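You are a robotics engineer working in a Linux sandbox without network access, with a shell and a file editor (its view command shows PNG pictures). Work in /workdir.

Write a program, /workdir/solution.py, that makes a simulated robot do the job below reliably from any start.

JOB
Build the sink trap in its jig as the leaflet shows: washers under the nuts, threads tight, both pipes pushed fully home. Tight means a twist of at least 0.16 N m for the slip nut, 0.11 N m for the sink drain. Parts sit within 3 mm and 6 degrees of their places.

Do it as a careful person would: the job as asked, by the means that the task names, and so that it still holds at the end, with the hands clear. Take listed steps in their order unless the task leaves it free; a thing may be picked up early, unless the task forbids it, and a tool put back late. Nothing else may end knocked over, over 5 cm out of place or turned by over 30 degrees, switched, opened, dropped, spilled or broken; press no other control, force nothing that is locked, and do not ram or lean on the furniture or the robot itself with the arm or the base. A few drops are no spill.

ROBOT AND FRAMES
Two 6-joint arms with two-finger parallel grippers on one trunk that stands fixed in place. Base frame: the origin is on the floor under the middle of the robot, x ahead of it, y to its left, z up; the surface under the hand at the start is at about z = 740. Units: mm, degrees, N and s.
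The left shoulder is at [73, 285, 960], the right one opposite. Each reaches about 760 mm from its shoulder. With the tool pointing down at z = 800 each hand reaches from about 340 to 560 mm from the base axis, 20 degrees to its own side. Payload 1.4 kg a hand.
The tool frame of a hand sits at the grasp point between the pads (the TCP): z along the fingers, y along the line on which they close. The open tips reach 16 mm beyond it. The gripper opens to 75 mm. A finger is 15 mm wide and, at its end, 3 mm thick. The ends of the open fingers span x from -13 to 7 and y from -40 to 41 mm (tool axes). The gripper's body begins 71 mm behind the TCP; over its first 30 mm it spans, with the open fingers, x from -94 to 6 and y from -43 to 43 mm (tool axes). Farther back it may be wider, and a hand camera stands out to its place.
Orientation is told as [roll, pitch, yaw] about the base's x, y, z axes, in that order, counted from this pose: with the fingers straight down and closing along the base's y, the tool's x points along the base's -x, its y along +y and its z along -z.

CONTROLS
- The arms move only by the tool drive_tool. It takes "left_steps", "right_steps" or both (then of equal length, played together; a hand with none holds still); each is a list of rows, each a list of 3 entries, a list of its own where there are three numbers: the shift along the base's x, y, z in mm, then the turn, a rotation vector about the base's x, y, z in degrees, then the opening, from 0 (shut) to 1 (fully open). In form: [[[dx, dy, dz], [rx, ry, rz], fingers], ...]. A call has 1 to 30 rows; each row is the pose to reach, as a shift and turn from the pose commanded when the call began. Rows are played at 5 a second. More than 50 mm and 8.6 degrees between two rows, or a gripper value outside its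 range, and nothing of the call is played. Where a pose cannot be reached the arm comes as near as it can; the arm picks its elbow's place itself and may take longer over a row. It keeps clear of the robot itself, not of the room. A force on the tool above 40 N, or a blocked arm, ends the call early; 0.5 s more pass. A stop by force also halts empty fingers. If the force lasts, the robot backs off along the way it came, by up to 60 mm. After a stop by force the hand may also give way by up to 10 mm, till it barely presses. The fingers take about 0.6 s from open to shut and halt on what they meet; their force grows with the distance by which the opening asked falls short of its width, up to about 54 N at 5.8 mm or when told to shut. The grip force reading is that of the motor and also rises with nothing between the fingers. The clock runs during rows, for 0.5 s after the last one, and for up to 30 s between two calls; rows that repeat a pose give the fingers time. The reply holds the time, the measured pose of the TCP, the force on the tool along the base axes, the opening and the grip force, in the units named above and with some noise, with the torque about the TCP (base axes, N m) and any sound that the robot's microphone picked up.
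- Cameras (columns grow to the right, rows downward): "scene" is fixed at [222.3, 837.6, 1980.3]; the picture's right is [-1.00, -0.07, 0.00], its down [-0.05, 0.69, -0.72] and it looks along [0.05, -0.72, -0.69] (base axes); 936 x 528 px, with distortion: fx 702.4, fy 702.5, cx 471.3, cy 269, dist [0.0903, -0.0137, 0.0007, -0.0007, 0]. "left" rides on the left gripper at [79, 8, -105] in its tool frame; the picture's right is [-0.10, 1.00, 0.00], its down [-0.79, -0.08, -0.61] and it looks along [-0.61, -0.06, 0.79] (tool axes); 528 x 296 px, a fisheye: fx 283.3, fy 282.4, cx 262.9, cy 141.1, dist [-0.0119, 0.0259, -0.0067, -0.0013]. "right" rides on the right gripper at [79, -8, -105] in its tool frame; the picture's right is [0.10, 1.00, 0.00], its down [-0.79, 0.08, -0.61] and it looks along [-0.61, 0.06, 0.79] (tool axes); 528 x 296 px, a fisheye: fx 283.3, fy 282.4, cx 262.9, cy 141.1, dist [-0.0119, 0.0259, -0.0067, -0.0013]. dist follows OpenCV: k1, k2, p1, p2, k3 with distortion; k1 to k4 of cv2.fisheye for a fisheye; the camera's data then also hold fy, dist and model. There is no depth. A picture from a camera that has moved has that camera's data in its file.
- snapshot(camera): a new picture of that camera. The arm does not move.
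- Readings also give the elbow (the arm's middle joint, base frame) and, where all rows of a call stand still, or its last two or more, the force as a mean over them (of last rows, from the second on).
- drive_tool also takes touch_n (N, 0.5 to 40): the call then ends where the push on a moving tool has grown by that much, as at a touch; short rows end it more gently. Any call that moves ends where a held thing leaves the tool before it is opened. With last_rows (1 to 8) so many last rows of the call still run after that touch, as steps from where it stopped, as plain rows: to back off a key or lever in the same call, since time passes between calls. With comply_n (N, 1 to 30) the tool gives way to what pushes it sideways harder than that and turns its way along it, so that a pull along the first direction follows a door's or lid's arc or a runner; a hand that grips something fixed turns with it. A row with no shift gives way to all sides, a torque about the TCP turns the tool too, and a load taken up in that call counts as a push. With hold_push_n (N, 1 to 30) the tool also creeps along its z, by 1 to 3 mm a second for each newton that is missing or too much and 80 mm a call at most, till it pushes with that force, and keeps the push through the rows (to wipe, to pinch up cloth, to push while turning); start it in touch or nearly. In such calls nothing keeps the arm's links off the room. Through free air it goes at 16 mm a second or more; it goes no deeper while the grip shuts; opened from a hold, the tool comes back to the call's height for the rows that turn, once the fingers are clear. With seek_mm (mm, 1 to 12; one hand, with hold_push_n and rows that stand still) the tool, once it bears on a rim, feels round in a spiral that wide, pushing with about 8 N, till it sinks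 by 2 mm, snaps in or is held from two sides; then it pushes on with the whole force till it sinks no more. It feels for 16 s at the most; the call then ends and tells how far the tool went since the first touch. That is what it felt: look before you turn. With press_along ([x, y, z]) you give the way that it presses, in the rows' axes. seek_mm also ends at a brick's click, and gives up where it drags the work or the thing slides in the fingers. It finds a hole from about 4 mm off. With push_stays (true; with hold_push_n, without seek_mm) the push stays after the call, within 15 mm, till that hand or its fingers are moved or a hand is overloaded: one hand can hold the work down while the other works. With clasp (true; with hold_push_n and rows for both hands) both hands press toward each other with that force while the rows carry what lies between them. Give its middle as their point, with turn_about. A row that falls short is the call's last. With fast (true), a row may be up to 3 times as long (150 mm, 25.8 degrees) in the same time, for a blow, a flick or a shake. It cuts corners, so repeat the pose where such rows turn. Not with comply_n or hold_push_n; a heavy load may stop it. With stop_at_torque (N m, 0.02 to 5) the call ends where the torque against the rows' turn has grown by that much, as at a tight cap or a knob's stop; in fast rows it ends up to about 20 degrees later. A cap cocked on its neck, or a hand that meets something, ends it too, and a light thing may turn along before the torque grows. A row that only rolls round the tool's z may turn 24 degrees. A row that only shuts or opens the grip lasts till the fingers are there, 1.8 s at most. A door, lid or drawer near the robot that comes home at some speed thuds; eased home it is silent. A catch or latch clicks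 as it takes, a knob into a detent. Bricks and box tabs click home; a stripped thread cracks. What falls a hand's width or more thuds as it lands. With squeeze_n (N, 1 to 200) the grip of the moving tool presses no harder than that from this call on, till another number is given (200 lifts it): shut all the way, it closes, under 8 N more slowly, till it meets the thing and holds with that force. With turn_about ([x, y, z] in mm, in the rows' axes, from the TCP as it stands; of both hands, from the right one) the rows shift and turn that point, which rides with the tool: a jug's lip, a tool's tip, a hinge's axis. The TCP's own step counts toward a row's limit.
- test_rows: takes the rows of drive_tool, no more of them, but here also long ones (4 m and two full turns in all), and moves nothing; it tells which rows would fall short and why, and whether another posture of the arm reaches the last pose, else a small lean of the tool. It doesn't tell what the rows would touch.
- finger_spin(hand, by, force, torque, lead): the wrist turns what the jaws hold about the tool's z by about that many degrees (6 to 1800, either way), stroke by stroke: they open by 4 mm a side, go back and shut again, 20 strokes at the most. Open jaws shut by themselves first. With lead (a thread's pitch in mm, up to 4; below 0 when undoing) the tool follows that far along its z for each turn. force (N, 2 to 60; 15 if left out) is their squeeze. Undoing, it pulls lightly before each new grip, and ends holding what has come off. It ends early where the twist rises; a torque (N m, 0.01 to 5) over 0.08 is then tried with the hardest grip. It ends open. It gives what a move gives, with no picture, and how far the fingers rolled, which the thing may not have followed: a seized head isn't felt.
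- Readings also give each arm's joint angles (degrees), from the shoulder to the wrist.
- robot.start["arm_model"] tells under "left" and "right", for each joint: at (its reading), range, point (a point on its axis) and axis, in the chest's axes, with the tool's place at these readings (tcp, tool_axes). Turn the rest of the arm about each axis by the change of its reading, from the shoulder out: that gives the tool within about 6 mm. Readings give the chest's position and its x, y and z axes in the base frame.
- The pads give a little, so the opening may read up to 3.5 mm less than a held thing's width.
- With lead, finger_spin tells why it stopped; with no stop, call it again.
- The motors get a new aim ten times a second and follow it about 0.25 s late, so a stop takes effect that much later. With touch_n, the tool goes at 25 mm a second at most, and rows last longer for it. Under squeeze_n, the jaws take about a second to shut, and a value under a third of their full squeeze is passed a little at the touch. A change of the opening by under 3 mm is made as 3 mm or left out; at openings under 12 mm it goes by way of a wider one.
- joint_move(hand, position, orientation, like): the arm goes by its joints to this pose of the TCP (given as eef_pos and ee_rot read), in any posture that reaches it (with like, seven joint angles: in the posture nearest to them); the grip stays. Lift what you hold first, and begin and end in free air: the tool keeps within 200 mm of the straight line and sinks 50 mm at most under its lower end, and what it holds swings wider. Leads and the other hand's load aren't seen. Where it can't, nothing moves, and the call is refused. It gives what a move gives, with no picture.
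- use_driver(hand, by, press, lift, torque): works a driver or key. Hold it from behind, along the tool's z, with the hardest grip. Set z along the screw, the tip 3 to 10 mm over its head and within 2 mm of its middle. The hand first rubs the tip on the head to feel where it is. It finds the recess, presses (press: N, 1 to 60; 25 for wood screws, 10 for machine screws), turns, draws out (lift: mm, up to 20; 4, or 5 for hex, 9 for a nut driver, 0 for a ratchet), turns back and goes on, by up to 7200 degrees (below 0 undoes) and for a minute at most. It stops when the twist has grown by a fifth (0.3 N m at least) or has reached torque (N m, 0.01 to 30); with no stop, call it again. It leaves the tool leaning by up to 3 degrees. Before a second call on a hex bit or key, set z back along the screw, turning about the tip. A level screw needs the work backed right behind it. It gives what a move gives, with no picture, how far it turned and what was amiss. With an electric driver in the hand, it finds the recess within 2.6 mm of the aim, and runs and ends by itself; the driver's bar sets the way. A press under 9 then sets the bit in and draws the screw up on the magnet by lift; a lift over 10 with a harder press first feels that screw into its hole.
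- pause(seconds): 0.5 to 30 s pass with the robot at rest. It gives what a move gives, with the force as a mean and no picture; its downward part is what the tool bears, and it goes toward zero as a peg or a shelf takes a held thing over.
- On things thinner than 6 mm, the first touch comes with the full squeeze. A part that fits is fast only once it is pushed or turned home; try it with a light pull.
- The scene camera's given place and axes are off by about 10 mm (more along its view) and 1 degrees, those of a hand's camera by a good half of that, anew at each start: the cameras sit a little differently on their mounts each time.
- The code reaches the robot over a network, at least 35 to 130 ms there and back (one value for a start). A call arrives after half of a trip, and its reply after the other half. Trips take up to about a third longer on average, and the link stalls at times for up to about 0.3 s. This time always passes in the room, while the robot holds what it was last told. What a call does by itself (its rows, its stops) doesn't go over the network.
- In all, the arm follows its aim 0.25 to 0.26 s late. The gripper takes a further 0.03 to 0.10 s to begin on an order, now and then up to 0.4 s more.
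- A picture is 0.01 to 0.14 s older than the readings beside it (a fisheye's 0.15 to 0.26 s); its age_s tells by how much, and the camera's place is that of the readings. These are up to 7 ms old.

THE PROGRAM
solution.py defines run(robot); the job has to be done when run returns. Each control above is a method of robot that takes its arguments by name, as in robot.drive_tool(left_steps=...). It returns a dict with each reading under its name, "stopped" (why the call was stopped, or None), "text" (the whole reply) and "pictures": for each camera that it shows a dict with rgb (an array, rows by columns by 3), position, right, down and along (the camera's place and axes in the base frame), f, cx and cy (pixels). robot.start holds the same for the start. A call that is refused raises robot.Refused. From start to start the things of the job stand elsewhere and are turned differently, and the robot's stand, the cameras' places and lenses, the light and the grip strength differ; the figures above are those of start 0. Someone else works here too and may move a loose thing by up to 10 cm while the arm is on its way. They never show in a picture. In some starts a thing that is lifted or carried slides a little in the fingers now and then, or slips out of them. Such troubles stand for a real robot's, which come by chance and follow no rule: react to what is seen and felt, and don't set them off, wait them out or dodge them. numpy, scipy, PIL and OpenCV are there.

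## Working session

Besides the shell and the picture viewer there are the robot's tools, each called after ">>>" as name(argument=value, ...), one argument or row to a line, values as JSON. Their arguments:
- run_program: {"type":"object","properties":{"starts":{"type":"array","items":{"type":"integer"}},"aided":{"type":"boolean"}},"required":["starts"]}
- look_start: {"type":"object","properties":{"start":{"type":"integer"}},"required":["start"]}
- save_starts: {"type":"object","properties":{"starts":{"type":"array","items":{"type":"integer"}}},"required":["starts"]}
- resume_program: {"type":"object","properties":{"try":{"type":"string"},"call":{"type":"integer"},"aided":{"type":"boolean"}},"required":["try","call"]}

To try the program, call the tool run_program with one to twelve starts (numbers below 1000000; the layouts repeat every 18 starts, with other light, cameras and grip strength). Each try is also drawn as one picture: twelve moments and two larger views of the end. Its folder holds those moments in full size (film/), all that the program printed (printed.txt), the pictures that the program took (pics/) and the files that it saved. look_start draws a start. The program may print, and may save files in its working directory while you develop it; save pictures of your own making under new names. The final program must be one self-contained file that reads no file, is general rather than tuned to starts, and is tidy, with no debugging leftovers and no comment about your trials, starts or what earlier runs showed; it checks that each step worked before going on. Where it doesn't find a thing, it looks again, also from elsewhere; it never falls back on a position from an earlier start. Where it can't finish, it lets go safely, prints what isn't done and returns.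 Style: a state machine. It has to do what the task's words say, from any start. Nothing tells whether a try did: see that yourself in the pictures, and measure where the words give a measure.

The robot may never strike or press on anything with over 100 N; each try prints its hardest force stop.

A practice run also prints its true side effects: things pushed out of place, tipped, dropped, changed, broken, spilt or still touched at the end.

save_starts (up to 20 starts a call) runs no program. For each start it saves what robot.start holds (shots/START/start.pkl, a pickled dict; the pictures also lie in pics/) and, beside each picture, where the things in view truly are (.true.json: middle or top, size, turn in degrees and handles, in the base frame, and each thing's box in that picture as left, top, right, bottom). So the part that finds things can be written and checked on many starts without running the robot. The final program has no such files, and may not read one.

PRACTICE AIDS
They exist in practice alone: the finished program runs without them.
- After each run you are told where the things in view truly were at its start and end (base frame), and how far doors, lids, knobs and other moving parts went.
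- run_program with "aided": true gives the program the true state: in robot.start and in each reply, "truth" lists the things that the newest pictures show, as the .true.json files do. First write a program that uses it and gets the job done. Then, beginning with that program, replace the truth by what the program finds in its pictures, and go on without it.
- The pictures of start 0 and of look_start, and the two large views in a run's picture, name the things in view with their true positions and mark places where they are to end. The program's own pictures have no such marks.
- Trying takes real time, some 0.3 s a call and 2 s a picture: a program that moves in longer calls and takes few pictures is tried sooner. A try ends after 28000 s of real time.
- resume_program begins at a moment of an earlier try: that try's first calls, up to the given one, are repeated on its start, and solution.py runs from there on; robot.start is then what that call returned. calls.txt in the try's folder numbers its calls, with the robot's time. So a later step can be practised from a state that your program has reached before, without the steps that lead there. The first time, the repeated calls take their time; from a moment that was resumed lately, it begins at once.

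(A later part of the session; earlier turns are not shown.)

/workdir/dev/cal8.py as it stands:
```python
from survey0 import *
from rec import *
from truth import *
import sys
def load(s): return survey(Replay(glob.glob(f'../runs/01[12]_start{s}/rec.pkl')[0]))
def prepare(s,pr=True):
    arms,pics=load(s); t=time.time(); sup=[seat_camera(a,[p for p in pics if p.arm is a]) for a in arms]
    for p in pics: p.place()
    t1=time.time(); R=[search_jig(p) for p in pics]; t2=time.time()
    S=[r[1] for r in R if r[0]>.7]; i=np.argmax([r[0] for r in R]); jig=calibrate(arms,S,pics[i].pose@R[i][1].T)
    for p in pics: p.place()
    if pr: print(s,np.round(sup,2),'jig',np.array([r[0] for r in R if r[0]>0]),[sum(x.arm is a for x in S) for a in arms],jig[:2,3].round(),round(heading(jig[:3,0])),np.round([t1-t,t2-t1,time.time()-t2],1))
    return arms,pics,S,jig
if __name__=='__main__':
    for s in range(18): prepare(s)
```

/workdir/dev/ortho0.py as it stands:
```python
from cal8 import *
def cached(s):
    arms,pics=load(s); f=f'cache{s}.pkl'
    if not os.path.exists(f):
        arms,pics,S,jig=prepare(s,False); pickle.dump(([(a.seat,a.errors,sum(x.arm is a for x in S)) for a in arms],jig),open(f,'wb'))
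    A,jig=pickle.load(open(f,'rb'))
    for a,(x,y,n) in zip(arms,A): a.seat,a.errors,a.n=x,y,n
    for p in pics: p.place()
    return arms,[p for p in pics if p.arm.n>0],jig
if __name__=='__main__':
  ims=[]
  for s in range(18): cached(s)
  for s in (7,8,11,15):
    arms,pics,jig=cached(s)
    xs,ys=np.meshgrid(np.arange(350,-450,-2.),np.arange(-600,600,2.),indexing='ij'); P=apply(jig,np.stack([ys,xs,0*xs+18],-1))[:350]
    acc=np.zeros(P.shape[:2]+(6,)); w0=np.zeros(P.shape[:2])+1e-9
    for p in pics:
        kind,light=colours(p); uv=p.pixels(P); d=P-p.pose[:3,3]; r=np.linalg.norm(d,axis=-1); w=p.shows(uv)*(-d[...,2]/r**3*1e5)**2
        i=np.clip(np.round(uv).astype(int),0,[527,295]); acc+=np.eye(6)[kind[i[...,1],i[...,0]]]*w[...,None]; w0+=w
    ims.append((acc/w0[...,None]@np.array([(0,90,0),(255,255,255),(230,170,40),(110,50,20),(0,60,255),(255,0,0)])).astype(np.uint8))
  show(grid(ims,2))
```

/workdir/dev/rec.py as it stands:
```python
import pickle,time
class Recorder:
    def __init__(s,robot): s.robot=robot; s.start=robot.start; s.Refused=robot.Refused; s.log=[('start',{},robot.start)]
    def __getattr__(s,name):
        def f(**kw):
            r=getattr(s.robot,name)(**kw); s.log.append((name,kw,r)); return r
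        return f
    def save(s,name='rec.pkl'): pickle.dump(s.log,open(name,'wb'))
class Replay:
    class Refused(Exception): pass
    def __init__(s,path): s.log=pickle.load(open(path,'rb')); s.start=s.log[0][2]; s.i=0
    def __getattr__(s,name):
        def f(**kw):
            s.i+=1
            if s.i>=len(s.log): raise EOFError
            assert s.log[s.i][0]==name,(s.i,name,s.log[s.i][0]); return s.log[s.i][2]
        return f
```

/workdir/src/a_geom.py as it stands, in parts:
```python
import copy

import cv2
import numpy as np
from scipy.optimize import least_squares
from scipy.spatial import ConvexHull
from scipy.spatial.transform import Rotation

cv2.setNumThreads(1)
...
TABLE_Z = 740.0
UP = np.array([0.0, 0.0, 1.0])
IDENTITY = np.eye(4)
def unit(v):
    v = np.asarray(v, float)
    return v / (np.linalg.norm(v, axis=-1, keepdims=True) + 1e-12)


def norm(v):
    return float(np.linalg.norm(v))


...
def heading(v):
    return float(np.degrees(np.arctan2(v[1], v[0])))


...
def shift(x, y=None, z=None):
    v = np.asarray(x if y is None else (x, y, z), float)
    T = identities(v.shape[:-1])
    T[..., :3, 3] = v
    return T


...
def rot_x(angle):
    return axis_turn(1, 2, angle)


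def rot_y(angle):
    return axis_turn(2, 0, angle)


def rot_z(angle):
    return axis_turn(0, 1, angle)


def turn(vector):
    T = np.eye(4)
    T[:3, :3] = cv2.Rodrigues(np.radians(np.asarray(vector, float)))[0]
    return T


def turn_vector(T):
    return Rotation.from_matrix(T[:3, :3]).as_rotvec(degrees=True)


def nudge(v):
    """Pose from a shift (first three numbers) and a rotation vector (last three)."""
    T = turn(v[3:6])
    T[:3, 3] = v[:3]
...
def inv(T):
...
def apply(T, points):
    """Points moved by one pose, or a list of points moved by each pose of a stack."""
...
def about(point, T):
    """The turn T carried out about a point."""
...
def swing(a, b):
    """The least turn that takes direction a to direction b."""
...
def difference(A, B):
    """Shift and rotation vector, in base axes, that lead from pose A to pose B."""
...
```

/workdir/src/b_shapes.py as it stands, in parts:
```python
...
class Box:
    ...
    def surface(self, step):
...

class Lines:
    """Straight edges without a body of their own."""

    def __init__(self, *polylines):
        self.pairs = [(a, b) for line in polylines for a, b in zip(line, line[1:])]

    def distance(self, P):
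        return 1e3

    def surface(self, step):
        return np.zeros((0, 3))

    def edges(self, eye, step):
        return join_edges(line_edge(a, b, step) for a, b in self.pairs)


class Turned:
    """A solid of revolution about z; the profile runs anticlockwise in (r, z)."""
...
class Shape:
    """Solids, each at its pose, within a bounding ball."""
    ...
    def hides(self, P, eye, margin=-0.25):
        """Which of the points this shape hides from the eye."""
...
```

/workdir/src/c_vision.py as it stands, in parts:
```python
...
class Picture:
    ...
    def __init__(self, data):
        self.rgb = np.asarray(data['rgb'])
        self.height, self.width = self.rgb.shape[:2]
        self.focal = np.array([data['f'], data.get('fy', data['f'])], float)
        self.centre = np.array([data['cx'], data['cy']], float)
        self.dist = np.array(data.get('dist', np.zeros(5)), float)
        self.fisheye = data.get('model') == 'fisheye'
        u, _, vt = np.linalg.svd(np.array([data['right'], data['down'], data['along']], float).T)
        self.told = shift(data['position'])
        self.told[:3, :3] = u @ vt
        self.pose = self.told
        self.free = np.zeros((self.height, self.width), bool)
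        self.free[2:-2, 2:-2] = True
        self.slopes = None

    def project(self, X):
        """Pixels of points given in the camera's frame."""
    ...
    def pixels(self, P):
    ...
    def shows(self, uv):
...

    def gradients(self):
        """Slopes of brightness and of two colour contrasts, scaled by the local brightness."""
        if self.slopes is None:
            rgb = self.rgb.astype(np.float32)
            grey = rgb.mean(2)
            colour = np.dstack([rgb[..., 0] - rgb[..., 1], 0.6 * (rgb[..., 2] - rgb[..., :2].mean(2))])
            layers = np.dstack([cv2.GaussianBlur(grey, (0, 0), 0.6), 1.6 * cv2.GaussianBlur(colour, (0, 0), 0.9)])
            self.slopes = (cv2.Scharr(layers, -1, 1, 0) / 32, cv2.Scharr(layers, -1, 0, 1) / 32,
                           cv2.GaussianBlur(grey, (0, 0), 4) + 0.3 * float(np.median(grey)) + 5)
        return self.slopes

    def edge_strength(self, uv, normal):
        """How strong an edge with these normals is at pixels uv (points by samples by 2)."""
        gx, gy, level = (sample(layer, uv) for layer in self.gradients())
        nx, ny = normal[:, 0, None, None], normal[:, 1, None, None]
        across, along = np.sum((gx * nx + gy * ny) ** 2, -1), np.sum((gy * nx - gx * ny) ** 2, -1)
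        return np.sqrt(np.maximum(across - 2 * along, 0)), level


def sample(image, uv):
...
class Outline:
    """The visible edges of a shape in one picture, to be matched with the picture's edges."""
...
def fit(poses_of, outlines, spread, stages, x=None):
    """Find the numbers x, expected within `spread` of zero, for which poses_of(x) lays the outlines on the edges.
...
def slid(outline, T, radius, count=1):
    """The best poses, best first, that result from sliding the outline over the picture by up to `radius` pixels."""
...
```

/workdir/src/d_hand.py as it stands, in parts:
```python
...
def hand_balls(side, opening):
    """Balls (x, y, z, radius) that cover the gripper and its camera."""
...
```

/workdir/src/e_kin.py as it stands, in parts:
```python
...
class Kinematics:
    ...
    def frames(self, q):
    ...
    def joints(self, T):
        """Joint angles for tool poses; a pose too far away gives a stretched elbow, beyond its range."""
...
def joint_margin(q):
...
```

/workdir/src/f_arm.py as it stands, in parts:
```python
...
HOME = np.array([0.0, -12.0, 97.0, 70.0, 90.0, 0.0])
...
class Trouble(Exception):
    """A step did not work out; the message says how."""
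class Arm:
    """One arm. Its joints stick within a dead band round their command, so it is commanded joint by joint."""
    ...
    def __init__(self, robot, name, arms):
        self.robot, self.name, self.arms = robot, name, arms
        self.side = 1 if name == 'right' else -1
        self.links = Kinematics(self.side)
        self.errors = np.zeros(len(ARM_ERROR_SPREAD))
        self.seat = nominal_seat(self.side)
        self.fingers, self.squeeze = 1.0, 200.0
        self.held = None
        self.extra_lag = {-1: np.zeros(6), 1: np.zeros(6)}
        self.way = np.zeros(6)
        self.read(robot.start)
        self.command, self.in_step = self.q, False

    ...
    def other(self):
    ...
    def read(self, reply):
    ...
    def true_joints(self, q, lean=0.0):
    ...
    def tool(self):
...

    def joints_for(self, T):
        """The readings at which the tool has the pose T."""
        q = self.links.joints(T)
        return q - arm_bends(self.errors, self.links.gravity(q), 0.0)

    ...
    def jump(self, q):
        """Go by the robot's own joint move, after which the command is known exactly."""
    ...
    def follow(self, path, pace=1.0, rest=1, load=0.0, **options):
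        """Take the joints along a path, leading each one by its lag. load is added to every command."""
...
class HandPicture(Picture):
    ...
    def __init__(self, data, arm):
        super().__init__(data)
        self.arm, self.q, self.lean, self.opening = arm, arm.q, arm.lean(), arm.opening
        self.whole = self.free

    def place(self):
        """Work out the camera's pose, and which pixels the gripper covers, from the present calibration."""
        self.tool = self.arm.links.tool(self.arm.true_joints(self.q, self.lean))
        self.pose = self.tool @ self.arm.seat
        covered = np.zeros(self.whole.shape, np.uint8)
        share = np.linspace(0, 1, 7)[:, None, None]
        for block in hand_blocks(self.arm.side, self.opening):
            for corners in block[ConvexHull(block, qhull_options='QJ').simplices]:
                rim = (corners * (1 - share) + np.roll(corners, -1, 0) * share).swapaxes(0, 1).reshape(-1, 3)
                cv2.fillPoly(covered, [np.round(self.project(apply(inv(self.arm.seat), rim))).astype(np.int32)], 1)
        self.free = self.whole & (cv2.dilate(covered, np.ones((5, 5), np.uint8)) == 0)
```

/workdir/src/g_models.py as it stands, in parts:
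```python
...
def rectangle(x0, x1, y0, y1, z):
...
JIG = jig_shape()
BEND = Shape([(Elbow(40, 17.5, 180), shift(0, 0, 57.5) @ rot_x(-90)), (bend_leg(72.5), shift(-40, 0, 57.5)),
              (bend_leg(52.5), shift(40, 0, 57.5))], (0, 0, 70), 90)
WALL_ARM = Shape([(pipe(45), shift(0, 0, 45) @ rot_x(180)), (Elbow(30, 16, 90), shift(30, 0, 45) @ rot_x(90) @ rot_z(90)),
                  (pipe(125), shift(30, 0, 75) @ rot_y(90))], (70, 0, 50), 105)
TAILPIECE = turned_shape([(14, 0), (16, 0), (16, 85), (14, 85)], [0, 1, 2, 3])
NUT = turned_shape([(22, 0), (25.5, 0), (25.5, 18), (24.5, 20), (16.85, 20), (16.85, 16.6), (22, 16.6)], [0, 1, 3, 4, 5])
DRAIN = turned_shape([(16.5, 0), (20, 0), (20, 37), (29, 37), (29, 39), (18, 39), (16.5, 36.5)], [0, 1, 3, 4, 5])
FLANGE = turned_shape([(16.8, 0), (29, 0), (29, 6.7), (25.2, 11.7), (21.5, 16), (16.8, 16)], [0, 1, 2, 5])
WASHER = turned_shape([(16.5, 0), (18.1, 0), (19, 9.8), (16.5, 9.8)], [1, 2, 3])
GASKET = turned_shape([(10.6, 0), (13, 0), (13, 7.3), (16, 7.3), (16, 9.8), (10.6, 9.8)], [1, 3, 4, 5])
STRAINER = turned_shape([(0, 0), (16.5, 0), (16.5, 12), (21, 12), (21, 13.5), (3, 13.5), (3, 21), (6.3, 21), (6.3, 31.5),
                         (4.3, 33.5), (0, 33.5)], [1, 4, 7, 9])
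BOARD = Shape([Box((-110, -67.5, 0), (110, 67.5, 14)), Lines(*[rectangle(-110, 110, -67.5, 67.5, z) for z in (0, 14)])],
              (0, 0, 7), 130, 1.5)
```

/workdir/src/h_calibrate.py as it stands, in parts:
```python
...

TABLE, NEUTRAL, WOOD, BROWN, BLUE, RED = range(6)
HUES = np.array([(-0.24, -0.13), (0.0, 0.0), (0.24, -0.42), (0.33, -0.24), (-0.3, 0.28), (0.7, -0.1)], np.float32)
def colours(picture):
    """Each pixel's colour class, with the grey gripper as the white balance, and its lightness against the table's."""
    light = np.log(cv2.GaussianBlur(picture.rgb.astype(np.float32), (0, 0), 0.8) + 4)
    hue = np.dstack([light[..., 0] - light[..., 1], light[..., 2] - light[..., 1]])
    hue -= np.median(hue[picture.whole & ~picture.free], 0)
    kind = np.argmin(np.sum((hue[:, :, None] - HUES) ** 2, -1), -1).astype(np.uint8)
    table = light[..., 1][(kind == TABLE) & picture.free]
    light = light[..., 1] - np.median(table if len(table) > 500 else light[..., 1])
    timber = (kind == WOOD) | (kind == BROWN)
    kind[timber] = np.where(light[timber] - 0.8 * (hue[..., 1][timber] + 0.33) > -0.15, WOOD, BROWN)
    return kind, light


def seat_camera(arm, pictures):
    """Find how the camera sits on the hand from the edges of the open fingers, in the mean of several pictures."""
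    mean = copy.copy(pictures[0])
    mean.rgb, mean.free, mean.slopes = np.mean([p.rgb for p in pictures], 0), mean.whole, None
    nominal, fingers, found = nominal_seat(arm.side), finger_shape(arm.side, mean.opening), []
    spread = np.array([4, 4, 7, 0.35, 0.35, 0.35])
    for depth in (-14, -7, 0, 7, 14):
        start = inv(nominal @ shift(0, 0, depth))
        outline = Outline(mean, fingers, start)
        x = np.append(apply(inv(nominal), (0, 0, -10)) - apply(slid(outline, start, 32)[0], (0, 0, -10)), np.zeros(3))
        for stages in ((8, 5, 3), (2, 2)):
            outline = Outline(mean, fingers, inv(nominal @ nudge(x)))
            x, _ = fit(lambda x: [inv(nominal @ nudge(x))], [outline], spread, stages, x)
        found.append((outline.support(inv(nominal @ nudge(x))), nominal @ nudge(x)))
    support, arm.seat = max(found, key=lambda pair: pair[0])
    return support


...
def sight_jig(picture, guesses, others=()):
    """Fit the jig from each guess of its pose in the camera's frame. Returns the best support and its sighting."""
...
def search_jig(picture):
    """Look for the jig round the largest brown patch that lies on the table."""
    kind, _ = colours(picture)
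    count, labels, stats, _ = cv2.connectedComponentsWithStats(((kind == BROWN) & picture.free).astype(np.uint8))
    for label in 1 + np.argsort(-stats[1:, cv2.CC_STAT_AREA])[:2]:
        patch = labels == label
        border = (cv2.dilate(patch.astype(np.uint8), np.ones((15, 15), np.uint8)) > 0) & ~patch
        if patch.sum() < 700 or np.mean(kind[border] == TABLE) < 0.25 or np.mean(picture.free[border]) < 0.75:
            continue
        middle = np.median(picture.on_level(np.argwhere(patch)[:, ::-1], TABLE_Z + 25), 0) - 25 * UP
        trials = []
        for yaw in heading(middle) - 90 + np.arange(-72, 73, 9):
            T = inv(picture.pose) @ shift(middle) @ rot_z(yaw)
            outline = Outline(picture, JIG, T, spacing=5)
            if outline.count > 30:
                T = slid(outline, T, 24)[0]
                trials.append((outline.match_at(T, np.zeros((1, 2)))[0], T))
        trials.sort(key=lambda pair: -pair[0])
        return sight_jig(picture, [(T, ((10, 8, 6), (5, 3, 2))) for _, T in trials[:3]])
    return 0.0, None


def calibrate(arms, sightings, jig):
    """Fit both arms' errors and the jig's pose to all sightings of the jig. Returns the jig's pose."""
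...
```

View /workdir/dev/v.png

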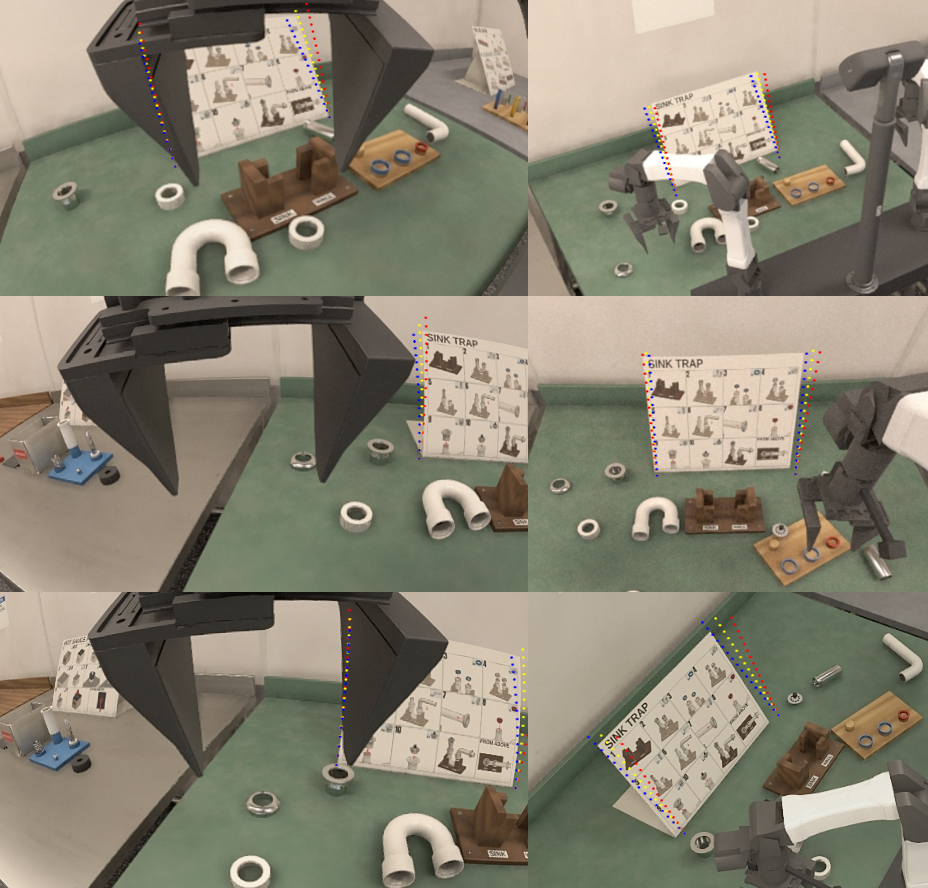

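```bash
cd /workdir; python - <<'E'
s=open('src/h_calibrate.py').read()
s=s.replace("TABLE, NEUTRAL, WOOD, BROWN, BLUE, RED = range(6)","TABLE, NEUTRAL, WOOD, BROWN, BLUE, RED, UNKNOWN = range(7)")
s=s.replace('''with the grey gripper as the white balance, and its lightness against the table's."""''','''with the grey gripper as the white balance."""''')
s=s.replace("    return kind, light\n","    kind[~picture.free] = UNKNOWN\n    return kind\n")
s=s.replace("kind, _ = colours(picture)","kind = colours(picture)").replace("((kind == BROWN) & picture.free).astype","(kind == BROWN).astype")
open('src/h_calibrate.py','w').write(s)
s=open('src/g_models.py').read()
s=s[:s.index("BOARD = ")]+'''BOARD = Shape([Box((-110, -67.5, 0), (110, 67.5, 14)), Lines(*[rectangle(-110, 110, -67.5, 67.5, z) for z in (0, 14)])],
              (0, 0, 7), 130, 1.5)
PEGS = Shape([(Turned([(0, 14), (r, 14), (r, top), (0, top)], []), shift(x, y, 0))
              for x, y, r, top in ((-75, -35, 17, 22), (-5, -35, 17, 22), (65, -35, 14, 22), (-75, 30, 13, 34))], (0, 0, 20), 110)
LEAFLET = Shape([(Box((-225, 0, 0), (225, 150, 340)), rot_x(-30))], (0, 150, 110), 300, 3.0)
LEAFLET_FACE = apply(rot_x(-33), [(-222, 0, 0), (222, 0, 0), (222, 0, 340), (-222, 0, 340)])
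JIG_LABELS = [np.array(rectangle(s * 17, s * 64, -56, -35, 10)[:4], float) for s in (-1, 1)]
'''
open('src/g_models.py','w').write(s)
s=open('src/c_vision.py').read()
s=s.replace('''    def gradients(self):''','''    def paint(self, image, corners, value):
        """Fill the place of a flat face, given in the camera's frame, in an image of this picture's size."""
        rim = np.linspace(corners, np.roll(corners, -1, 0), 7).swapaxes(0, 1).reshape(-1, 3)
        cv2.fillPoly(image, [np.round(self.project(rim)).astype(np.int32)], value)

    def gradients(self):''')
open('src/c_vision.py','w').write(s)
s=open('src/f_arm.py').read()
s=s.replace('''        share = np.linspace(0, 1, 7)[:, None, None]
''','').replace('''                rim = (corners * (1 - share) + np.roll(corners, -1, 0) * share).swapaxes(0, 1).reshape(-1, 3)
                cv2.fillPoly(covered, [np.round(self.project(apply(inv(self.arm.seat), rim))).astype(np.int32)], 1)
''','''                self.paint(covered, apply(inv(self.arm.seat), corners), 1)
''').replace("        self.whole = self.free\n","        self.whole, self.kind = self.free, None\n")
open('src/f_arm.py','w').write(s)
E
cat > src/i_find.py <<'E'


# ---------------------------------------------------------------- finding things

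class Thing:
    """Something on the table. tilts are the turns about its x in which it can come to rest, the usual one first."""

    def __init__(self, name, shape, colour=NEUTRAL, tilts=(0,), is_round=True, pose=None):
        self.name, self.shape, self.colour, self.tilts, self.is_round, self.pose = name, shape, colour, tilts, is_round, pose

    @property
    def middle(self):
        return apply(self.pose, self.shape.middle)

    def resting(self, tilt):
        """Its pose when it rests with this tilt, its middle over the origin."""
        T = rot_x(tilt) @ shift(-self.shape.middle)
        return shift(0, 0, -apply(T, self.shape.surface(1.5))[:, 2].min()) @ T

    def distance(self, P):
        return self.shape.distance(apply(inv(self.pose), P))


def evidence(picture, colour):
    """For each pixel, how much it speaks for (up to 1) or against (down to -1) a thing of this colour."""
    votes = np.array([-1, -1, -1, -1, -1, -1, 0], np.float32)
    votes[NEUTRAL] = 0 if colour == BLUE else -1
    votes[colour] = 1
    return votes[picture.kind]


def stencil(xy, cell, half):
    """Weights on a square grid that add up to 1 over the points' outline and to -1 over a band round it."""
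    inside = np.zeros((2 * half + 1, 2 * half + 1), np.uint8)
    i = np.clip(np.round(xy / cell).astype(int) + half, 0, 2 * half)
    inside[i[:, 1], i[:, 0]] = 1
    inside = cv2.morphologyEx(inside, cv2.MORPH_CLOSE, np.ones((3, 3), np.uint8))
    band = cv2.getStructuringElement(cv2.MORPH_ELLIPSE, (7, 7))
    outside, inside = cv2.dilate(inside, band) - inside, inside - 0.6 * cv2.erode(inside, band)
    return (inside / inside.sum() - outside / outside.sum()).astype(np.float32)


def plane_grid(xs, ys, z):
    x, y = np.meshgrid(xs, ys)
    return np.stack([x, y, np.full(x.shape, float(z))], -1)


class TopView:
    """Where the pictures show a colour, seen from above on one level."""
    CELL = 3.0

    def __init__(self, pictures, colour, jig, height, depth):
        self.turn = rot_z(heading(jig[:3, 0]))
        self.points = apply(jig, plane_grid(np.arange(-580, 581, self.CELL), np.arange(-330, depth, self.CELL), height))
        votes, weights = 0.0, 1e-3
        for picture in pictures:
            uv, ray = picture.pixels(self.points), self.points - picture.pose[:3, 3]
            trust = np.array([1, 1, 1, 0.1, 1, 1, 0], np.float32)[picture.kind]
            weight = sample(trust, uv) * (1e5 * ray[..., 2] / np.linalg.norm(ray, axis=-1) ** 3) ** 2
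            votes, weights = votes + weight * sample(evidence(picture, colour), uv), weights + weight
        self.map = (votes / weights).astype(np.float32)

    def erase(self, thing, margin):
        near = np.linalg.norm(self.points - thing.middle, axis=-1) < thing.shape.radius + margin
        self.map[near] = np.where(thing.distance(self.points[near]) < margin, -1, self.map[near])

    def best_places(self, weights_at, yaws, count, apart):
        """The best (score, pose) pairs for a pattern whose weights are given for each yaw."""
        scores = np.array([cv2.filter2D(self.map, -1, weights_at(yaw), borderType=cv2.BORDER_REPLICATE) for yaw in yaws])
        best, places = scores.max(0), []
        for _ in range(count):
            i = np.unravel_index(np.argmax(best), best.shape)
            places.append((best[i] / 2, shift(*self.points[i][:2], TABLE_Z) @ self.turn @ rot_z(yaws[np.argmax(scores[:, i[0], i[1]])])))
            best[np.linalg.norm(self.points - self.points[i], axis=-1) < apart] = -2
        return places

    def places_for(self, thing, tilt, count):
        rest = thing.resting(tilt)
        P, half = apply(rest, thing.shape.surface(1.5)), int(thing.shape.radius / self.CELL) + 4
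        lopsided = not thing.is_round or tilt % 180
        yaws = np.arange(0, 360, 6 if thing.shape.radius > 40 else 30) if lopsided else [0]
        places = self.best_places(lambda yaw: stencil(apply(rot_z(yaw), P)[:, :2], self.CELL, half), yaws, count, 30)
        return [T @ rest for score, T in places if score > 0.12]


def find_leaflet(pictures, jig):
    """The pose of the leaflet's lower edge."""
    view = TopView(pictures, NEUTRAL, jig, 0, 380)
    grid = view.CELL * plane_grid(np.arange(-85, 86), np.arange(-55, 56), 0)

    def weights_at(yaw):
        x, y, _ = np.moveaxis(apply(rot_z(-yaw), grid), -1, 0)
        inside = (np.abs(x) < 220) & (y > 0) & (y < 40)
        outside = (np.abs(x) < 240) & (np.abs(y) < 30) & ~inside
        return (inside / inside.sum() - outside / outside.sum()).astype(np.float32)

    score, pose = view.best_places(weights_at, np.arange(-30, 31, 2), 1, 0)[0]
    return pose if score > 0.5 else None


def in_camera(picture, things):
    return [(thing.shape, inv(picture.pose) @ thing.pose) for thing in things]


def silhouette_match(picture, thing, T, others, reach):
    """Slide a thing's silhouette, at pose T in the camera's frame, by up to `reach` mm onto its colour.

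    Returns the match (up to 1), the share of the silhouette that could be judged, and the pose.
    """
    cell = np.clip(thing.shape.radius / 35, 1.0, 2.5)
    middle = apply(T, thing.shape.middle)
    facing, depth = swing(UP, middle), norm(middle)
    half, play = int(1.15 * thing.shape.radius / cell) + 4, int(reach / cell)
    P = apply(inv(facing) @ T, thing.shape.surface(1.5))
    weights = stencil(P[:, :2] / P[:, 2:] * depth, cell, half)
    line = cell * np.arange(-half - play, half + play + 1)
    grid = apply(facing, plane_grid(line, line, depth))
    patch = sample(evidence(picture, thing.colour), picture.project(grid))
    known = sample((picture.kind != UNKNOWN).astype(np.float32), picture.project(grid))
    for shape, U in others:
        hidden = shape.hides(apply(inv(U), grid[::3, ::3].reshape(-1, 3) * (1 - 25 / depth)), inv(U)[:3, 3])
        known[np.kron(hidden.reshape(grid[::3, ::3].shape[:2]), np.ones((3, 3), bool))[:len(line), :len(line)]] = 0
    scores = cv2.matchTemplate(patch * known, weights, cv2.TM_CCORR)
    judged = cv2.matchTemplate(known, np.abs(weights), cv2.TM_CCORR)
    away = np.linalg.norm(plane_grid(*[np.arange(-play, play + 1)] * 2, 0), axis=-1) / max(play, 1)
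    i, j = np.unravel_index(np.argmax(scores / (judged + 0.5) - 0.1 * away ** 2), scores.shape)
    return scores[i, j] / (judged[i, j] + 0.05), judged[i, j] / 2, swing(middle, grid[half + i, half + j]) @ T


def locate(thing, guess, pictures, others, reach=20.0, least=0.0):
    """Fit a thing, starting from a guess of its pose, in the pictures that show it best. Returns a score and its pose."""
    shape, middle = thing.shape, apply(guess, thing.shape.middle)
    others = [other for other in others if norm(other.middle - middle) < other.shape.radius + shape.radius + 90]
    skin = apply(guess, shape.surface(8.0))
    worth = {p: np.mean(p.shows(p.pixels(skin))) ** 2 * 300 / max(norm(p.pose[:3, 3] - middle), 150) for p in pictures}
    views = []
    for p in sorted(pictures, key=worth.get, reverse=True)[:5]:
        if worth[p] > 0.1 * max(worth.values()) > 0:
            match, judged, T = silhouette_match(p, thing, inv(p.pose) @ guess, in_camera(p, others), reach)
            views.append((judged * worth[p] + 1e-6, match, p, p.pose @ T))
    views = sorted(views, key=lambda view: -view[0])[:3]
    if not views:
        return 0.0, guess
    weights, matches, pictures, poses = zip(*[view for view in views if view[0] > 0.2 * views[0][0]])
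    match = np.average(matches, weights=weights)
    if match < least:
        return 0.0, guess

    rays = [unit(apply(T, shape.middle) - p.pose[:3, 3]) for p, T in zip(pictures, poses)]
    across = [np.eye(3) - np.outer(ray, ray) for ray in rays]
    prior = np.diag([0.01, 0.01, 0.15])
    centre = np.linalg.solve(prior + sum(across), prior @ middle + sum(A @ p.pose[:3, 3] for A, p in zip(across, pictures)))
    start = shift(centre - middle) @ guess
    slips = [turn_vector(swing(centre - p.pose[:3, 3], ray))@p.pose[:3, :3] for p, ray in zip(pictures, rays)]

    def pose_of(x):
        return about(centre, nudge(x)) @ start

    def poses_of(x):
        return [turn(slip) @ inv(p.pose) @ pose_of(x) for p, slip in zip(pictures, x[6:].reshape(-1, 3))]

    x, spread = np.append(np.zeros(6), slips), [10, 10, 4, 3, 3, 8] + [0.5, 0.5, 0.2] * len(pictures)
    for stages in ((6, 4), (3, 2)):
        outlines = [Outline(p, shape, T, in_camera(p, others)) for p, T in zip(pictures, poses_of(x))]
        x, _ = fit(poses_of, outlines, spread, stages, x)
    support = np.average([outline.support(T) for outline, T in zip(outlines, poses_of(x))], weights=weights)
    match = np.average([silhouette_match(p, thing, T, in_camera(p, others), 2)[0] for p, T in zip(pictures, poses_of(x))], weights=weights)
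    locate.last = (match, support, len(pictures))
    return (match + support) / 2, pose_of(x)
E
cd dev; sed -i 's/kind,light=colours(p)/kind=colours(p)/' ortho0.py; cat > find0.py <<'E'
from ortho0 import *
def mk():
    return [Thing('peg board',BOARD,WOOD,is_round=False),Thing('trap bend',BEND,tilts=(87,-87),is_round=False),Thing('wall arm',WALL_ARM,tilts=(-90,90),is_round=False),Thing('slip washer',WASHER,BLUE),Thing('tailpiece gasket',GASKET,RED),Thing('chrome tailpiece',TAILPIECE,tilts=(90,)),Thing('slip nut',NUT),Thing('sink drain',DRAIN),Thing('wall flange',FLANGE),Thing('drain strainer',STRAINER)]
for s in map(int,sys.argv[1:]):
    arms,pics,jig=cached(s); t=time.time()
    for p in pics: p.kind=colours(p)
    leaf=find_leaflet(pics,jig); J=Thing('jig',JIG,pose=jig); known=[J]
    for p in pics:
        for face in [apply(leaf,LEAFLET_FACE)]+[apply(jig,l) for l in JIG_LABELS]: p.paint(p.kind,apply(inv(p.pose),face),UNKNOWN)
    V={c:TopView(pics,c,jig,h,300) for c,h in ((NEUTRAL,16),(WOOD,14),(BLUE,29),(RED,29))}; print(s,'maps',round(time.time()-t,1))
    for th in mk():
        t=time.time(); R=[]
        for tilt in th.tilts:
          for g in V[th.colour].places_for(th,tilt,2 if th.shape.radius>60 else 8):
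            if th.colour in(BLUE,RED): g=shift(0,0,22)@g
            locate.last=(0,0,0); sc,T=locate(th,g,pics,known,least=.1); c=apply(T,th.shape.middle)
            near=min([u for u in TRUTH[s] if u['name']!='peg board' or th.colour==WOOD],key=lambda u:norm(u['centre']-c))
            R.append((sc,T,'%s%s %.2f+%.2f'%('*' if near['name']==th.name else '',near['name'].split()[-1][:3] if norm(near['centre']-c)<55 else '-',*locate.last[:2])+(' z%d'%c[2] if near['name']==th.name else '')))
        R.sort(key=lambda r:-r[0]); print('  ',th.name.split()[-1][:5],'%.1fs'%(time.time()-t),' | '.join(r[2] for r in R[:4]))
        if th.shape.radius>60 and R:
            th.pose=R[0][1]; known.append(th)
            if th.colour==NEUTRAL: V[NEUTRAL].erase(th,8)
E
python find0.py 7 11 15
```

```text
7 maps 1.2
   board 0.5s *boa 0.62+0.75 z746 | gas 0.44+0.43
   bend 1.1s *ben 0.88+0.90 z760 | *ben 0.67+0.48 z759 | arm 0.47+0.34 | *ben 0.38+0.32 z760
   arm 1.1s *arm 0.83+0.99 z756 | *arm 0.83+0.99 z755 | *- 0.38+0.58 z756 | *arm 0.41+0.43 z755
   washe 0.5s *was 0.41+0.84 z768 | *was 0.43+0.81 z768 | fla 0.18+0.73 | - 0.15+0.61
   gaske 0.1s *gas 0.69+0.92 z765 | - 0.27+0.24
   tailp 1.1s *tai 0.59+0.81 z756 | *tai 0.58+0.80 z758 | arm 0.34+1.00 | arm 0.36+0.93
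   nut 0.6s *nut 0.51+0.91 z751 | *nut 0.47+0.92 z753 | fla 0.46+0.83 | dra 0.50+0.71
   drain 0.7s *dra 0.47+0.89 z756 | nut 0.48+0.47 | nut 0.53+0.40 | fla 0.45+0.46
   flang 0.7s *fla 0.57+0.79 z746 | dra 0.47+0.61 | nut 0.48+0.54 | nut 0.46+0.55
   strai 0.7s tai 0.37+0.42 | dra 0.35+0.42 | *str 0.24+0.50 z750 | dra 0.30+0.41
11 maps 1.1
   board 0.5s *boa 0.62+0.71 z748 | *boa 0.58+0.57 z727
   bend 1.0s *ben 0.82+0.85 z763 | *ben 0.59+0.46 z762 | arm 0.35+0.25 | arm 0.36+0.21
   arm 1.0s *arm 0.79+0.90 z756 | *arm 0.80+0.89 z757 | *arm 0.41+0.51 z756 | *arm 0.35+0.25 z758
   washe 0.5s *was 0.45+0.66 z770 | *was 0.40+0.71 z761 | str 0.17+0.71 | - 0.09+0.65
   gaske 0.2s *gas 0.71+0.97 z766 | - 0.36+0.37
   tailp 0.9s *tai 0.48+0.86 z754 | arm 0.37+0.84 | arm 0.40+0.80 | arm 0.16+0.93
   nut 0.6s *nut 0.31+0.80 z751 | fla 0.43+0.65 | - 0.44+0.53 | str 0.18+0.60
   drain 0.7s *dra 0.57+0.82 z770 | nut 0.51+0.57 | nut 0.42+0.56 | str 0.35+0.39
   flang 0.6s *fla 0.50+0.45 z768 | nut 0.42+0.50 | dra 0.38+0.49 | nut 0.41+0.46
   strai 0.7s *str 0.60+0.87 z763 | was 0.34+0.61 | was 0.30+0.64 | - 0.32+0.53
15 maps 1.1
   board 0.5s *boa 0.55+0.67 z746 | *boa 0.54+0.61 z742
   bend 1.1s *ben 0.85+0.87 z761 | *ben 0.63+0.45 z761 | arm 0.46+0.31 | arm 0.41+0.28
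   arm 1.1s *arm 0.88+0.95 z755 | *- 0.52+0.62 z756 | *- 0.54+0.43 z756 | *- 0.44+0.51 z753
   washe 0.6s *was 0.55+0.78 z768 | *was 0.58+0.74 z768 | fla 0.20+0.79 | nut 0.17+0.78
   gaske 0.1s *gas 0.64+0.89 z767 | - 0.24+0.34
   tailp 1.1s arm 0.54+1.00 | *tai 0.54+0.62 z764 | str 0.33+0.56 | nut 0.29+0.55
   nut 0.8s *nut 0.55+0.79 z751 | fla 0.46+0.85 | *nut 0.45+0.85 z756 | ben 0.35+0.70
   drain 0.8s *dra 0.61+0.94 z762 | nut 0.36+0.68 | fla 0.41+0.53 | str 0.28+0.62
   flang 0.8s nut 0.57+0.83 | *fla 0.58+0.76 z747 | nut 0.63+0.58 | dra 0.49+0.67
   strai 0.7s *str 0.44+0.79 z758 | - 0.57+0.58 | tai 0.40+0.38 | nut 0.28+0.45
```

```bash
cd /workdir; python - <<'E'
s=open('src/a_geom.py').read()
s=s.replace("import copy\n","import copy\nimport functools\nimport heapq\nimport itertools\n").replace("from scipy.spatial import ConvexHull\n","from scipy.spatial import ConvexHull\nfrom scipy.spatial.distance import cdist\n")
open('src/a_geom.py','w').write(s)
s=open('src/c_vision.py').read()
s=s.replace("        self.slopes = None\n","")
a=s.index("    def gradients(self):"); b=s.index("    def edge_strength")
s=s[:a]+'''    @functools.lru_cache(maxsize=8)
    def gradients(self):
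        """Slopes of brightness and of two colour contrasts, and the local brightness to scale them by."""
        rgb = self.rgb.astype(np.float32)
        grey = rgb.mean(2)
        colour = np.dstack([rgb[..., 0] - rgb[..., 1], 0.6 * (rgb[..., 2] - rgb[..., :2].mean(2))])
        layers = np.dstack([cv2.GaussianBlur(grey, (0, 0), 0.6), 1.6 * cv2.GaussianBlur(colour, (0, 0), 0.9)])
        return (cv2.Scharr(layers, -1, 1, 0) / 32, cv2.Scharr(layers, -1, 0, 1) / 32,
                cv2.GaussianBlur(grey, (0, 0), 4) + 0.3 * float(np.median(grey)) + 5)

'''+s[b:]
open('src/c_vision.py','w').write(s)
s=open('src/h_calibrate.py').read()
s=s.replace("mean.rgb, mean.free, mean.slopes = np.mean([p.rgb for p in pictures], 0), mean.whole, None","mean.rgb, mean.free = np.mean([p.rgb for p in pictures], 0), mean.whole")
open('src/h_calibrate.py','w').write(s)
s=open('src/b_shapes.py').read()
s=s.replace('''class Lines:''','''class Balls:
    """Rows of x, y, z and radius; only good as an obstacle."""

    def __init__(self, balls):
        self.balls = balls

    def distance(self, P):
        return (cdist(P.reshape(-1, 3), self.balls[:, :3]) - self.balls[:, 3]).min(1).reshape(P.shape[:-1])


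class Lines:''')
open('src/b_shapes.py','w').write(s)
s=open('src/f_arm.py').read()
s=s.replace("        self.whole, self.kind = self.free, None\n","        self.whole, self.kind, self.other_q = self.free, None, arm.other.q\n")
s=s.replace("        self.held = None\n","        self.held, self.hold = None, IDENTITY\n")
open('src/f_arm.py','w').write(s)
E
cat > src/j_space.py <<'E'


# ---------------------------------------------------------------- keeping clear of things

FAR, ROOMY = 40.0, 22.0
LEVERS = np.radians([650.0, 600.0, 450.0, 260.0, 200.0, 110.0])  # mm that the hand moves for a degree of each joint
LINK_BALLS = {1: [(0, 0, 80, 42), (0, 0, 140, 40), (0, 0, 200, 40), (0, 0, 264, 46)],
              2: [(-45, 0, 55, 40), (-60, 0, 105, 36), (-60, 0, 150, 36), (-60, 0, 195, 36), (-60, 0, 245, 46)],
              3: [(0, 0, 37, 40), (0, 0, 74, 46)]}
TRUNK = Thing('trunk', Shape([Box((-70, -420, 825), (147, 420, 890)), Box((-90, -45, 890), (0, 45, 1600))], (0, 0, 900), 700, 5.0),
              pose=IDENTITY)


def moved_balls(T, balls):
    balls = np.asarray(balls, float)
    P = apply(T, balls[:, :3])
    return np.concatenate([P, np.broadcast_to(balls[:, 3:], P.shape[:-1] + (1,))], -1)


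def load_balls(thing, hold):
    """Balls that cover a thing held at pose `hold` in the tool's frame."""
    P = thing.shape.surface(14.0 if thing.shape.radius > 40 else 10.0)
    return moved_balls(hold, np.hstack([P, np.ones((len(P), 1))]))


def tool_balls(arm, opening=None):
    """Balls, in the tool's frame, that cover the hand and what it holds now."""
    balls = hand_balls(arm.side, arm.opening if opening is None else opening)
    return balls if arm.held is None else np.vstack([balls, load_balls(arm.held, arm.hold)])


def arm_balls(arm, q, on_tool):
    """The balls of the links, then those on the tool, in the base frame, for true joint angles q."""
    F = arm.links.frames(q)
    return np.concatenate([moved_balls(F[k], balls) for k, balls in LINK_BALLS.items()] + [moved_balls(F[-1], on_tool)], -2)


def ball_things(balls):
    """An arm's balls as two obstacles: its links and its hand."""
    things = []
    for group in np.split(balls, [sum(map(len, LINK_BALLS.values()))]):
        middle = group[:, :3].mean(0)
        radius = np.max(np.linalg.norm(group[:, :3] - middle, axis=1) + group[:, 3])
        things.append(Thing('arm', Shape([Balls(group)], middle, radius, 2.0), pose=IDENTITY))
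    return things


def gaps(balls, things):
    """The least distance, up to FAR, from each set of balls to the table and the things."""
    P, r = balls[..., :3], balls[..., 3]
    gap = np.minimum(P[..., 2] - TABLE_Z - r, FAR)
    for thing in things:
        near = np.linalg.norm(P - thing.middle, axis=-1) - r < thing.shape.radius + FAR
        if near.any():
            gap[near] = np.minimum(gap[near], thing.distance(P[near]) - r[near])
    return gap.min(-1)


def travel(a, b):
    """A measure, in mm, of the way between two sets of joint angles."""
    return np.linalg.norm((np.asarray(b) - a) * LEVERS, axis=-1)


def cheapest_route(start, moves, is_goal, effort=4000):
    """Best-first search that tests a move only once it looks best. Returns the moves' details, or None.

    moves(state) yields (cost, estimate of the rest, next state, test); test() gives None or (further cost, detail).
    """
    order = itertools.count()
    heap, reached = [(0.0, next(order), 0.0, start, None, [])], set()
    while heap and effort > 0:
        estimate, _, cost, state, test, route = heapq.heappop(heap)
        if state in reached:
            continue
        if test is not None:
            effort -= 1
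            result = test()
            if result is not None:
                heapq.heappush(heap, (estimate + result[0], next(order), cost + result[0], state, None, route + [result[1]]))
        elif is_goal(state):
            return route
        else:
            reached.add(state)
            for step, rest, following, test in moves(state):
                heapq.heappush(heap, (cost + step + rest, next(order), cost + step, following, test, route))
    return None


def find_path(arm, start, goal, on_tool, things, chance):
    """Joint angles to pass through from start to goal, with room to spare except close to the two ends."""
    ends = np.array([start, goal])
    tight = gaps(arm_balls(arm, ends, on_tool), things) - 1.5
    tools = arm.links.tool(ends)
    backed = [shift(0, 0, up) @ tools @ shift(0, 0, -back) for up, back in ((50, 0), (0, 50), (40, 40), (110, 0), (80, 60), (170, 50))]
    homes = [[q[0], *HOME[1:]] for q in ends] + [[q[0], -25, 90, *q[3:]] for q in ends]
    centres = np.vstack([ends, homes])
    scattered = centres[chance.integers(len(centres), size=60)] + chance.normal(size=(60, 6)) * [15, 15, 15, 20, 20, 30]
    vias = np.vstack([arm.links.joints(np.vstack(backed)), homes, scattered])
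    vias = vias[joint_margin(vias) > 3]
    nodes = np.vstack([ends, vias[gaps(arm_balls(arm, vias, on_tool), things) > ROOMY + 5]])

    def test(i, j):
        Q = np.linspace(nodes[i], nodes[j], int(travel(nodes[i], nodes[j]) / 12) + 2)
        needed = np.minimum(ROOMY, np.min([gap + 0.08 * travel(end, Q) for gap, end in zip(tight, ends)], 0))
        return (0.0, nodes[j]) if np.all(gaps(arm_balls(arm, Q, on_tool), things) > needed) else None

    def moves(i):
        for j, (step, rest) in enumerate(zip(travel(nodes[i], nodes), travel(nodes[1], nodes))):
            yield step + 40, rest, j, functools.partial(test, i, j)

    return cheapest_route(0, moves, lambda i: i == 1, 300)


def outward(azimuth, tilt, roll=0.0):
    """Orientation of a tool that leans from straight down toward an azimuth."""
    return rot_z(azimuth) @ rot_y(-np.asarray(tilt, float)) @ TOOL_DOWN @ rot_z(roll)


def viewpoints(arm, target, near, far, dip, chance, count=2500):
    """True joint angles at which the camera sees a target `dip` degrees beyond the fingertips, and their ranges."""
    R = outward(heading(target - arm.links.base) + chance.uniform(-55, 55, count), chance.uniform(-25, 45, count),
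                chance.uniform(-45, 45, count))
    ranges = chance.uniform(near, far, count)
    seen = apply(arm.seat @ rot_x(dip), ranges[:, None] * UP)
    Q = arm.links.joints(shift(target) @ R @ shift(-seen))
    usable = joint_margin(Q) > 4
    return Q[usable], ranges[usable]
E
cat > src/m_bench.py <<'E'


# ---------------------------------------------------------------- the bench: what stands where, and getting about

PARKED = HOME + [-30.0, 0, 0, 0, 0, 0]


class Bench:
    def __init__(self, robot):
        self.arms = []
        self.arms += [Arm(robot, 'left', self.arms), Arm(robot, 'right', self.arms)]
        self.chance = np.random.default_rng(0)
        self.jig = Thing('jig', JIG, BROWN, is_round=False)
        self.leaflet = Thing('leaflet', LEAFLET)
        self.board = Thing('peg board', BOARD, WOOD, is_round=False)
        self.pegs = Thing('pegs', PEGS)
        self.unseen = Thing('whatever stands on the table', Shape([Box((-2000, -2000, 0), (2000, 2000, 75))], (0, 0, 0), 3000),
                            pose=shift(0, 0, TABLE_Z))
        self.parts = []
        self.sightings, self.pictures = [], []

    def things(self, *without):
        """All that stands on the table at a known place."""
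        without += tuple(arm.held for arm in self.arms)
        return [thing for thing in [self.jig, self.leaflet, self.board, self.pegs, self.unseen] + self.parts
                if thing.pose is not None and thing not in without]

    def obstacles(self, arm, *without):
        other = arm.other
        return self.things(*without) + [TRUNK] + ball_things(arm_balls(other, other.true_joints(other.q), tool_balls(other)))

    def room(self, arm, q):
        return gaps(arm_balls(arm, q, tool_balls(arm)), self.obstacles(arm))

    # -- moving

    def go(self, arm, q):
        """Take an arm through free air to true joint angles."""
        for _ in range(3):
            path = find_path(arm, arm.true_joints(arm.q), q, tool_balls(arm), self.obstacles(arm), self.chance)
            if path is not None:
                break
        else:
            raise Trouble('there is no free way for the %s arm' % arm.name)
        if arm.follow([arm.readings_for(via) for via in path for _ in range(2)]):
            raise Trouble('the %s arm was stopped on its way' % arm.name)
        if not arm.in_step and self.room(arm, q) > 30:
            arm.jump(arm.q)

    def park(self, arm):
        if travel(arm.true_joints(arm.q), PARKED) > 40:
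            self.go(arm, PARKED)

    # -- looking

    def look(self, arm):
        picture = arm.look()
        self.label(picture)
        self.pictures = self.pictures[-70:] + [picture]
        return picture

    def label(self, picture):
        """Class a picture's pixels by colour, leaving out the white of the leaflet, the jig's labels and the robot."""
        picture.kind = colours(picture)
        into, other = inv(picture.pose), picture.arm.other
        for thing, faces in ((self.jig, JIG_LABELS), (self.leaflet, [LEAFLET_FACE])):
            for face in faces if thing.pose is not None else ():
                picture.paint(picture.kind, apply(into @ thing.pose, face), UNKNOWN)
        balls = moved_balls(into, arm_balls(other, other.true_joints(picture.other_q), hand_balls(other.side, FULL_OPENING)))
        for ball in balls[balls[:, 2] > 2 * balls[:, 3]]:
            radius = 1.15 * picture.focal[0] * ball[3] / norm(ball[:3])
            cv2.circle(picture.kind, np.round(picture.project(ball[:3])).astype(int), int(radius) + 2, UNKNOWN, -1)

    def recalibrate(self):
        self.jig.pose = calibrate(self.arms, self.sightings, self.jig.pose)
        for picture in self.pictures:
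            picture.place()

    def best_view(self, arm, Q, costs, target):
        """The cheapest of the viewpoints that has room and a free line of sight, with its cost."""
        for batch in np.array_split(np.argsort(costs)[:400], 16):
            for i in batch[self.room(arm, Q[batch]) > ROOMY + 8] if len(batch) else ():
                eye = (arm.links.tool(Q[i]) @ arm.seat)[:3, 3]
                sight = np.linspace(target + 25 * unit(eye - target), eye, 40)
                if all(thing.distance(sight).min() > 3 for thing in self.obstacles(arm, self.unseen) if norm(thing.middle - target) > 30):
                    return costs[i], arm, Q[i]
        return np.inf, arm, None

    def look_at(self, target, arms=None, seen=(), near=170.0):
        """Take a close picture of a point, from a side from which the pictures `seen` do not show it."""
        options = []
        for arm in arms or self.arms:
            Q, ranges = viewpoints(arm, target, near, near + 280, 8, self.chance)
            sides = unit((arm.links.tool(Q) @ arm.seat)[:, :3, 3] - target)
            costs = ranges + 0.1 * travel(arm.q, Q) + 150 * np.maximum(0.6 - sides[:, 2], 0)
            for picture in seen:
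                costs += 500 * np.maximum(0.55 - np.linalg.norm(sides - unit(picture.pose[:3, 3] - target), axis=1), 0)
            options.append(self.best_view(arm, Q, costs, target))
        _, arm, q = min(options, key=lambda option: option[0])
        if q is None:
            return None
        self.go(arm, q)
        return self.look(arm)

    # -- the first survey

    def sweep(self):
        """Swing each arm over the table, high up, taking pictures."""
        for arm in self.arms:
            for k, azimuth in enumerate(range(-40 if arm.side < 0 else -100, 61, 20)):
                arm.follow([np.array([azimuth, -16, 112, 62, 90, 0.0] if k % 2 else [azimuth, 0, 103, 84, 90, 0.0])], rest=2)
                self.pictures.append(arm.look())
            arm.follow([PARKED])

    def find_jig(self):
        for arm in self.arms:
            if seat_camera(arm, [p for p in self.pictures if p.arm is arm]) < 0.7:
                raise Trouble('the %s camera does not show its own fingers' % arm.name)
        for picture in self.pictures:
            picture.place()
        found = [(*search_jig(picture), picture) for picture in self.pictures]
        support, sighting, picture = max(found, key=lambda one: one[0])
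        if support < 0.62:
            raise Trouble('the jig was not found')
        self.jig.pose = picture.pose @ sighting.T
        self.sightings = [sighting for support, sighting, picture in found
                          if support > 0.62 and norm((picture.pose @ sighting.T - self.jig.pose)[:3, 3]) < 90]
        self.recalibrate()
        for picture in self.pictures:
            self.label(picture)
        self.leaflet.pose = find_leaflet(self.calibrated_pictures(), self.jig.pose)

    def calibrated_pictures(self):
        return [p for p in self.pictures if any(sighting.arm is p.arm for sighting in self.sightings)]

    def study_jig(self, arm, count=7):
        """Look at the jig in postures that differ as much as they can, to learn how the arm stands."""
        target = self.jig.middle
        Q, ranges = viewpoints(arm, target, 230, 640, 14, self.chance, 8000)
        for _ in range(count if len(Q) else 0):
            used = [sighting.q for sighting in self.sightings if sighting.arm is arm] + [arm.q]
            q = self.best_view(arm, Q, 0.25 * ranges - cdist(Q * [1.5, 1.5, 1.5, 1, 1, 1], np.multiply(used, [1.5, 1.5, 1.5, 1, 1, 1])).min(1), target)[2]
            if q is None:
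                break
            self.go(arm, q)
            picture = self.look(arm)
            T = inv(picture.pose) @ self.jig.pose
            outline = Outline(picture, JIG, T, spacing=5)
            guesses = [(U, ((8, 6, 4), (3, 2))) for U in slid(outline, T, 40 if len(used) < 4 else 15, 2)] if outline.count > 30 else []
            support, sighting = sight_jig(picture, guesses)
            if support < 0.62:
                support, sighting = search_jig(picture)
            print(arm.name, q.round(), round(norm(T[:3, 3])), round(support, 2), None if sighting is None else difference(T, sighting.T).round(1))
            if support > 0.62:
                self.sightings.append(sighting)
                self.jig.pose = calibrate(self.arms, self.sightings, self.jig.pose)
        self.park(arm)
E
python - <<'E'
s=open('/workdir/src/f_arm.py').read()
s=s.replace('''    def joints_for(self, T):
        """The readings at which the tool has the pose T."""
        q = self.links.joints(T)
        return''','''    def readings_for(self, q):
        """The readings at which the joints truly stand at q."""
        return''')
open('/workdir/src/f_arm.py','w').write(s)
E
cat > solution.py <<'E'
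import sys; sys.path.insert(0,'/workdir/dev')
from core import *
from rec import *
def run(robot):
    robot=Recorder(robot); b=Bench(robot); t=time.process_time()
    for a in sorted(b.arms,key=lambda a:abs(a.tool()[1,3])): a.jump(PARKED)
    b.sweep(); b.find_jig(); print(b.leaflet.pose is not None,time.process_time()-t)
    for a in b.arms: b.study_jig(a)
    print(time.process_time()-t)
    robot.save()
E
```

```text
(no output)
```

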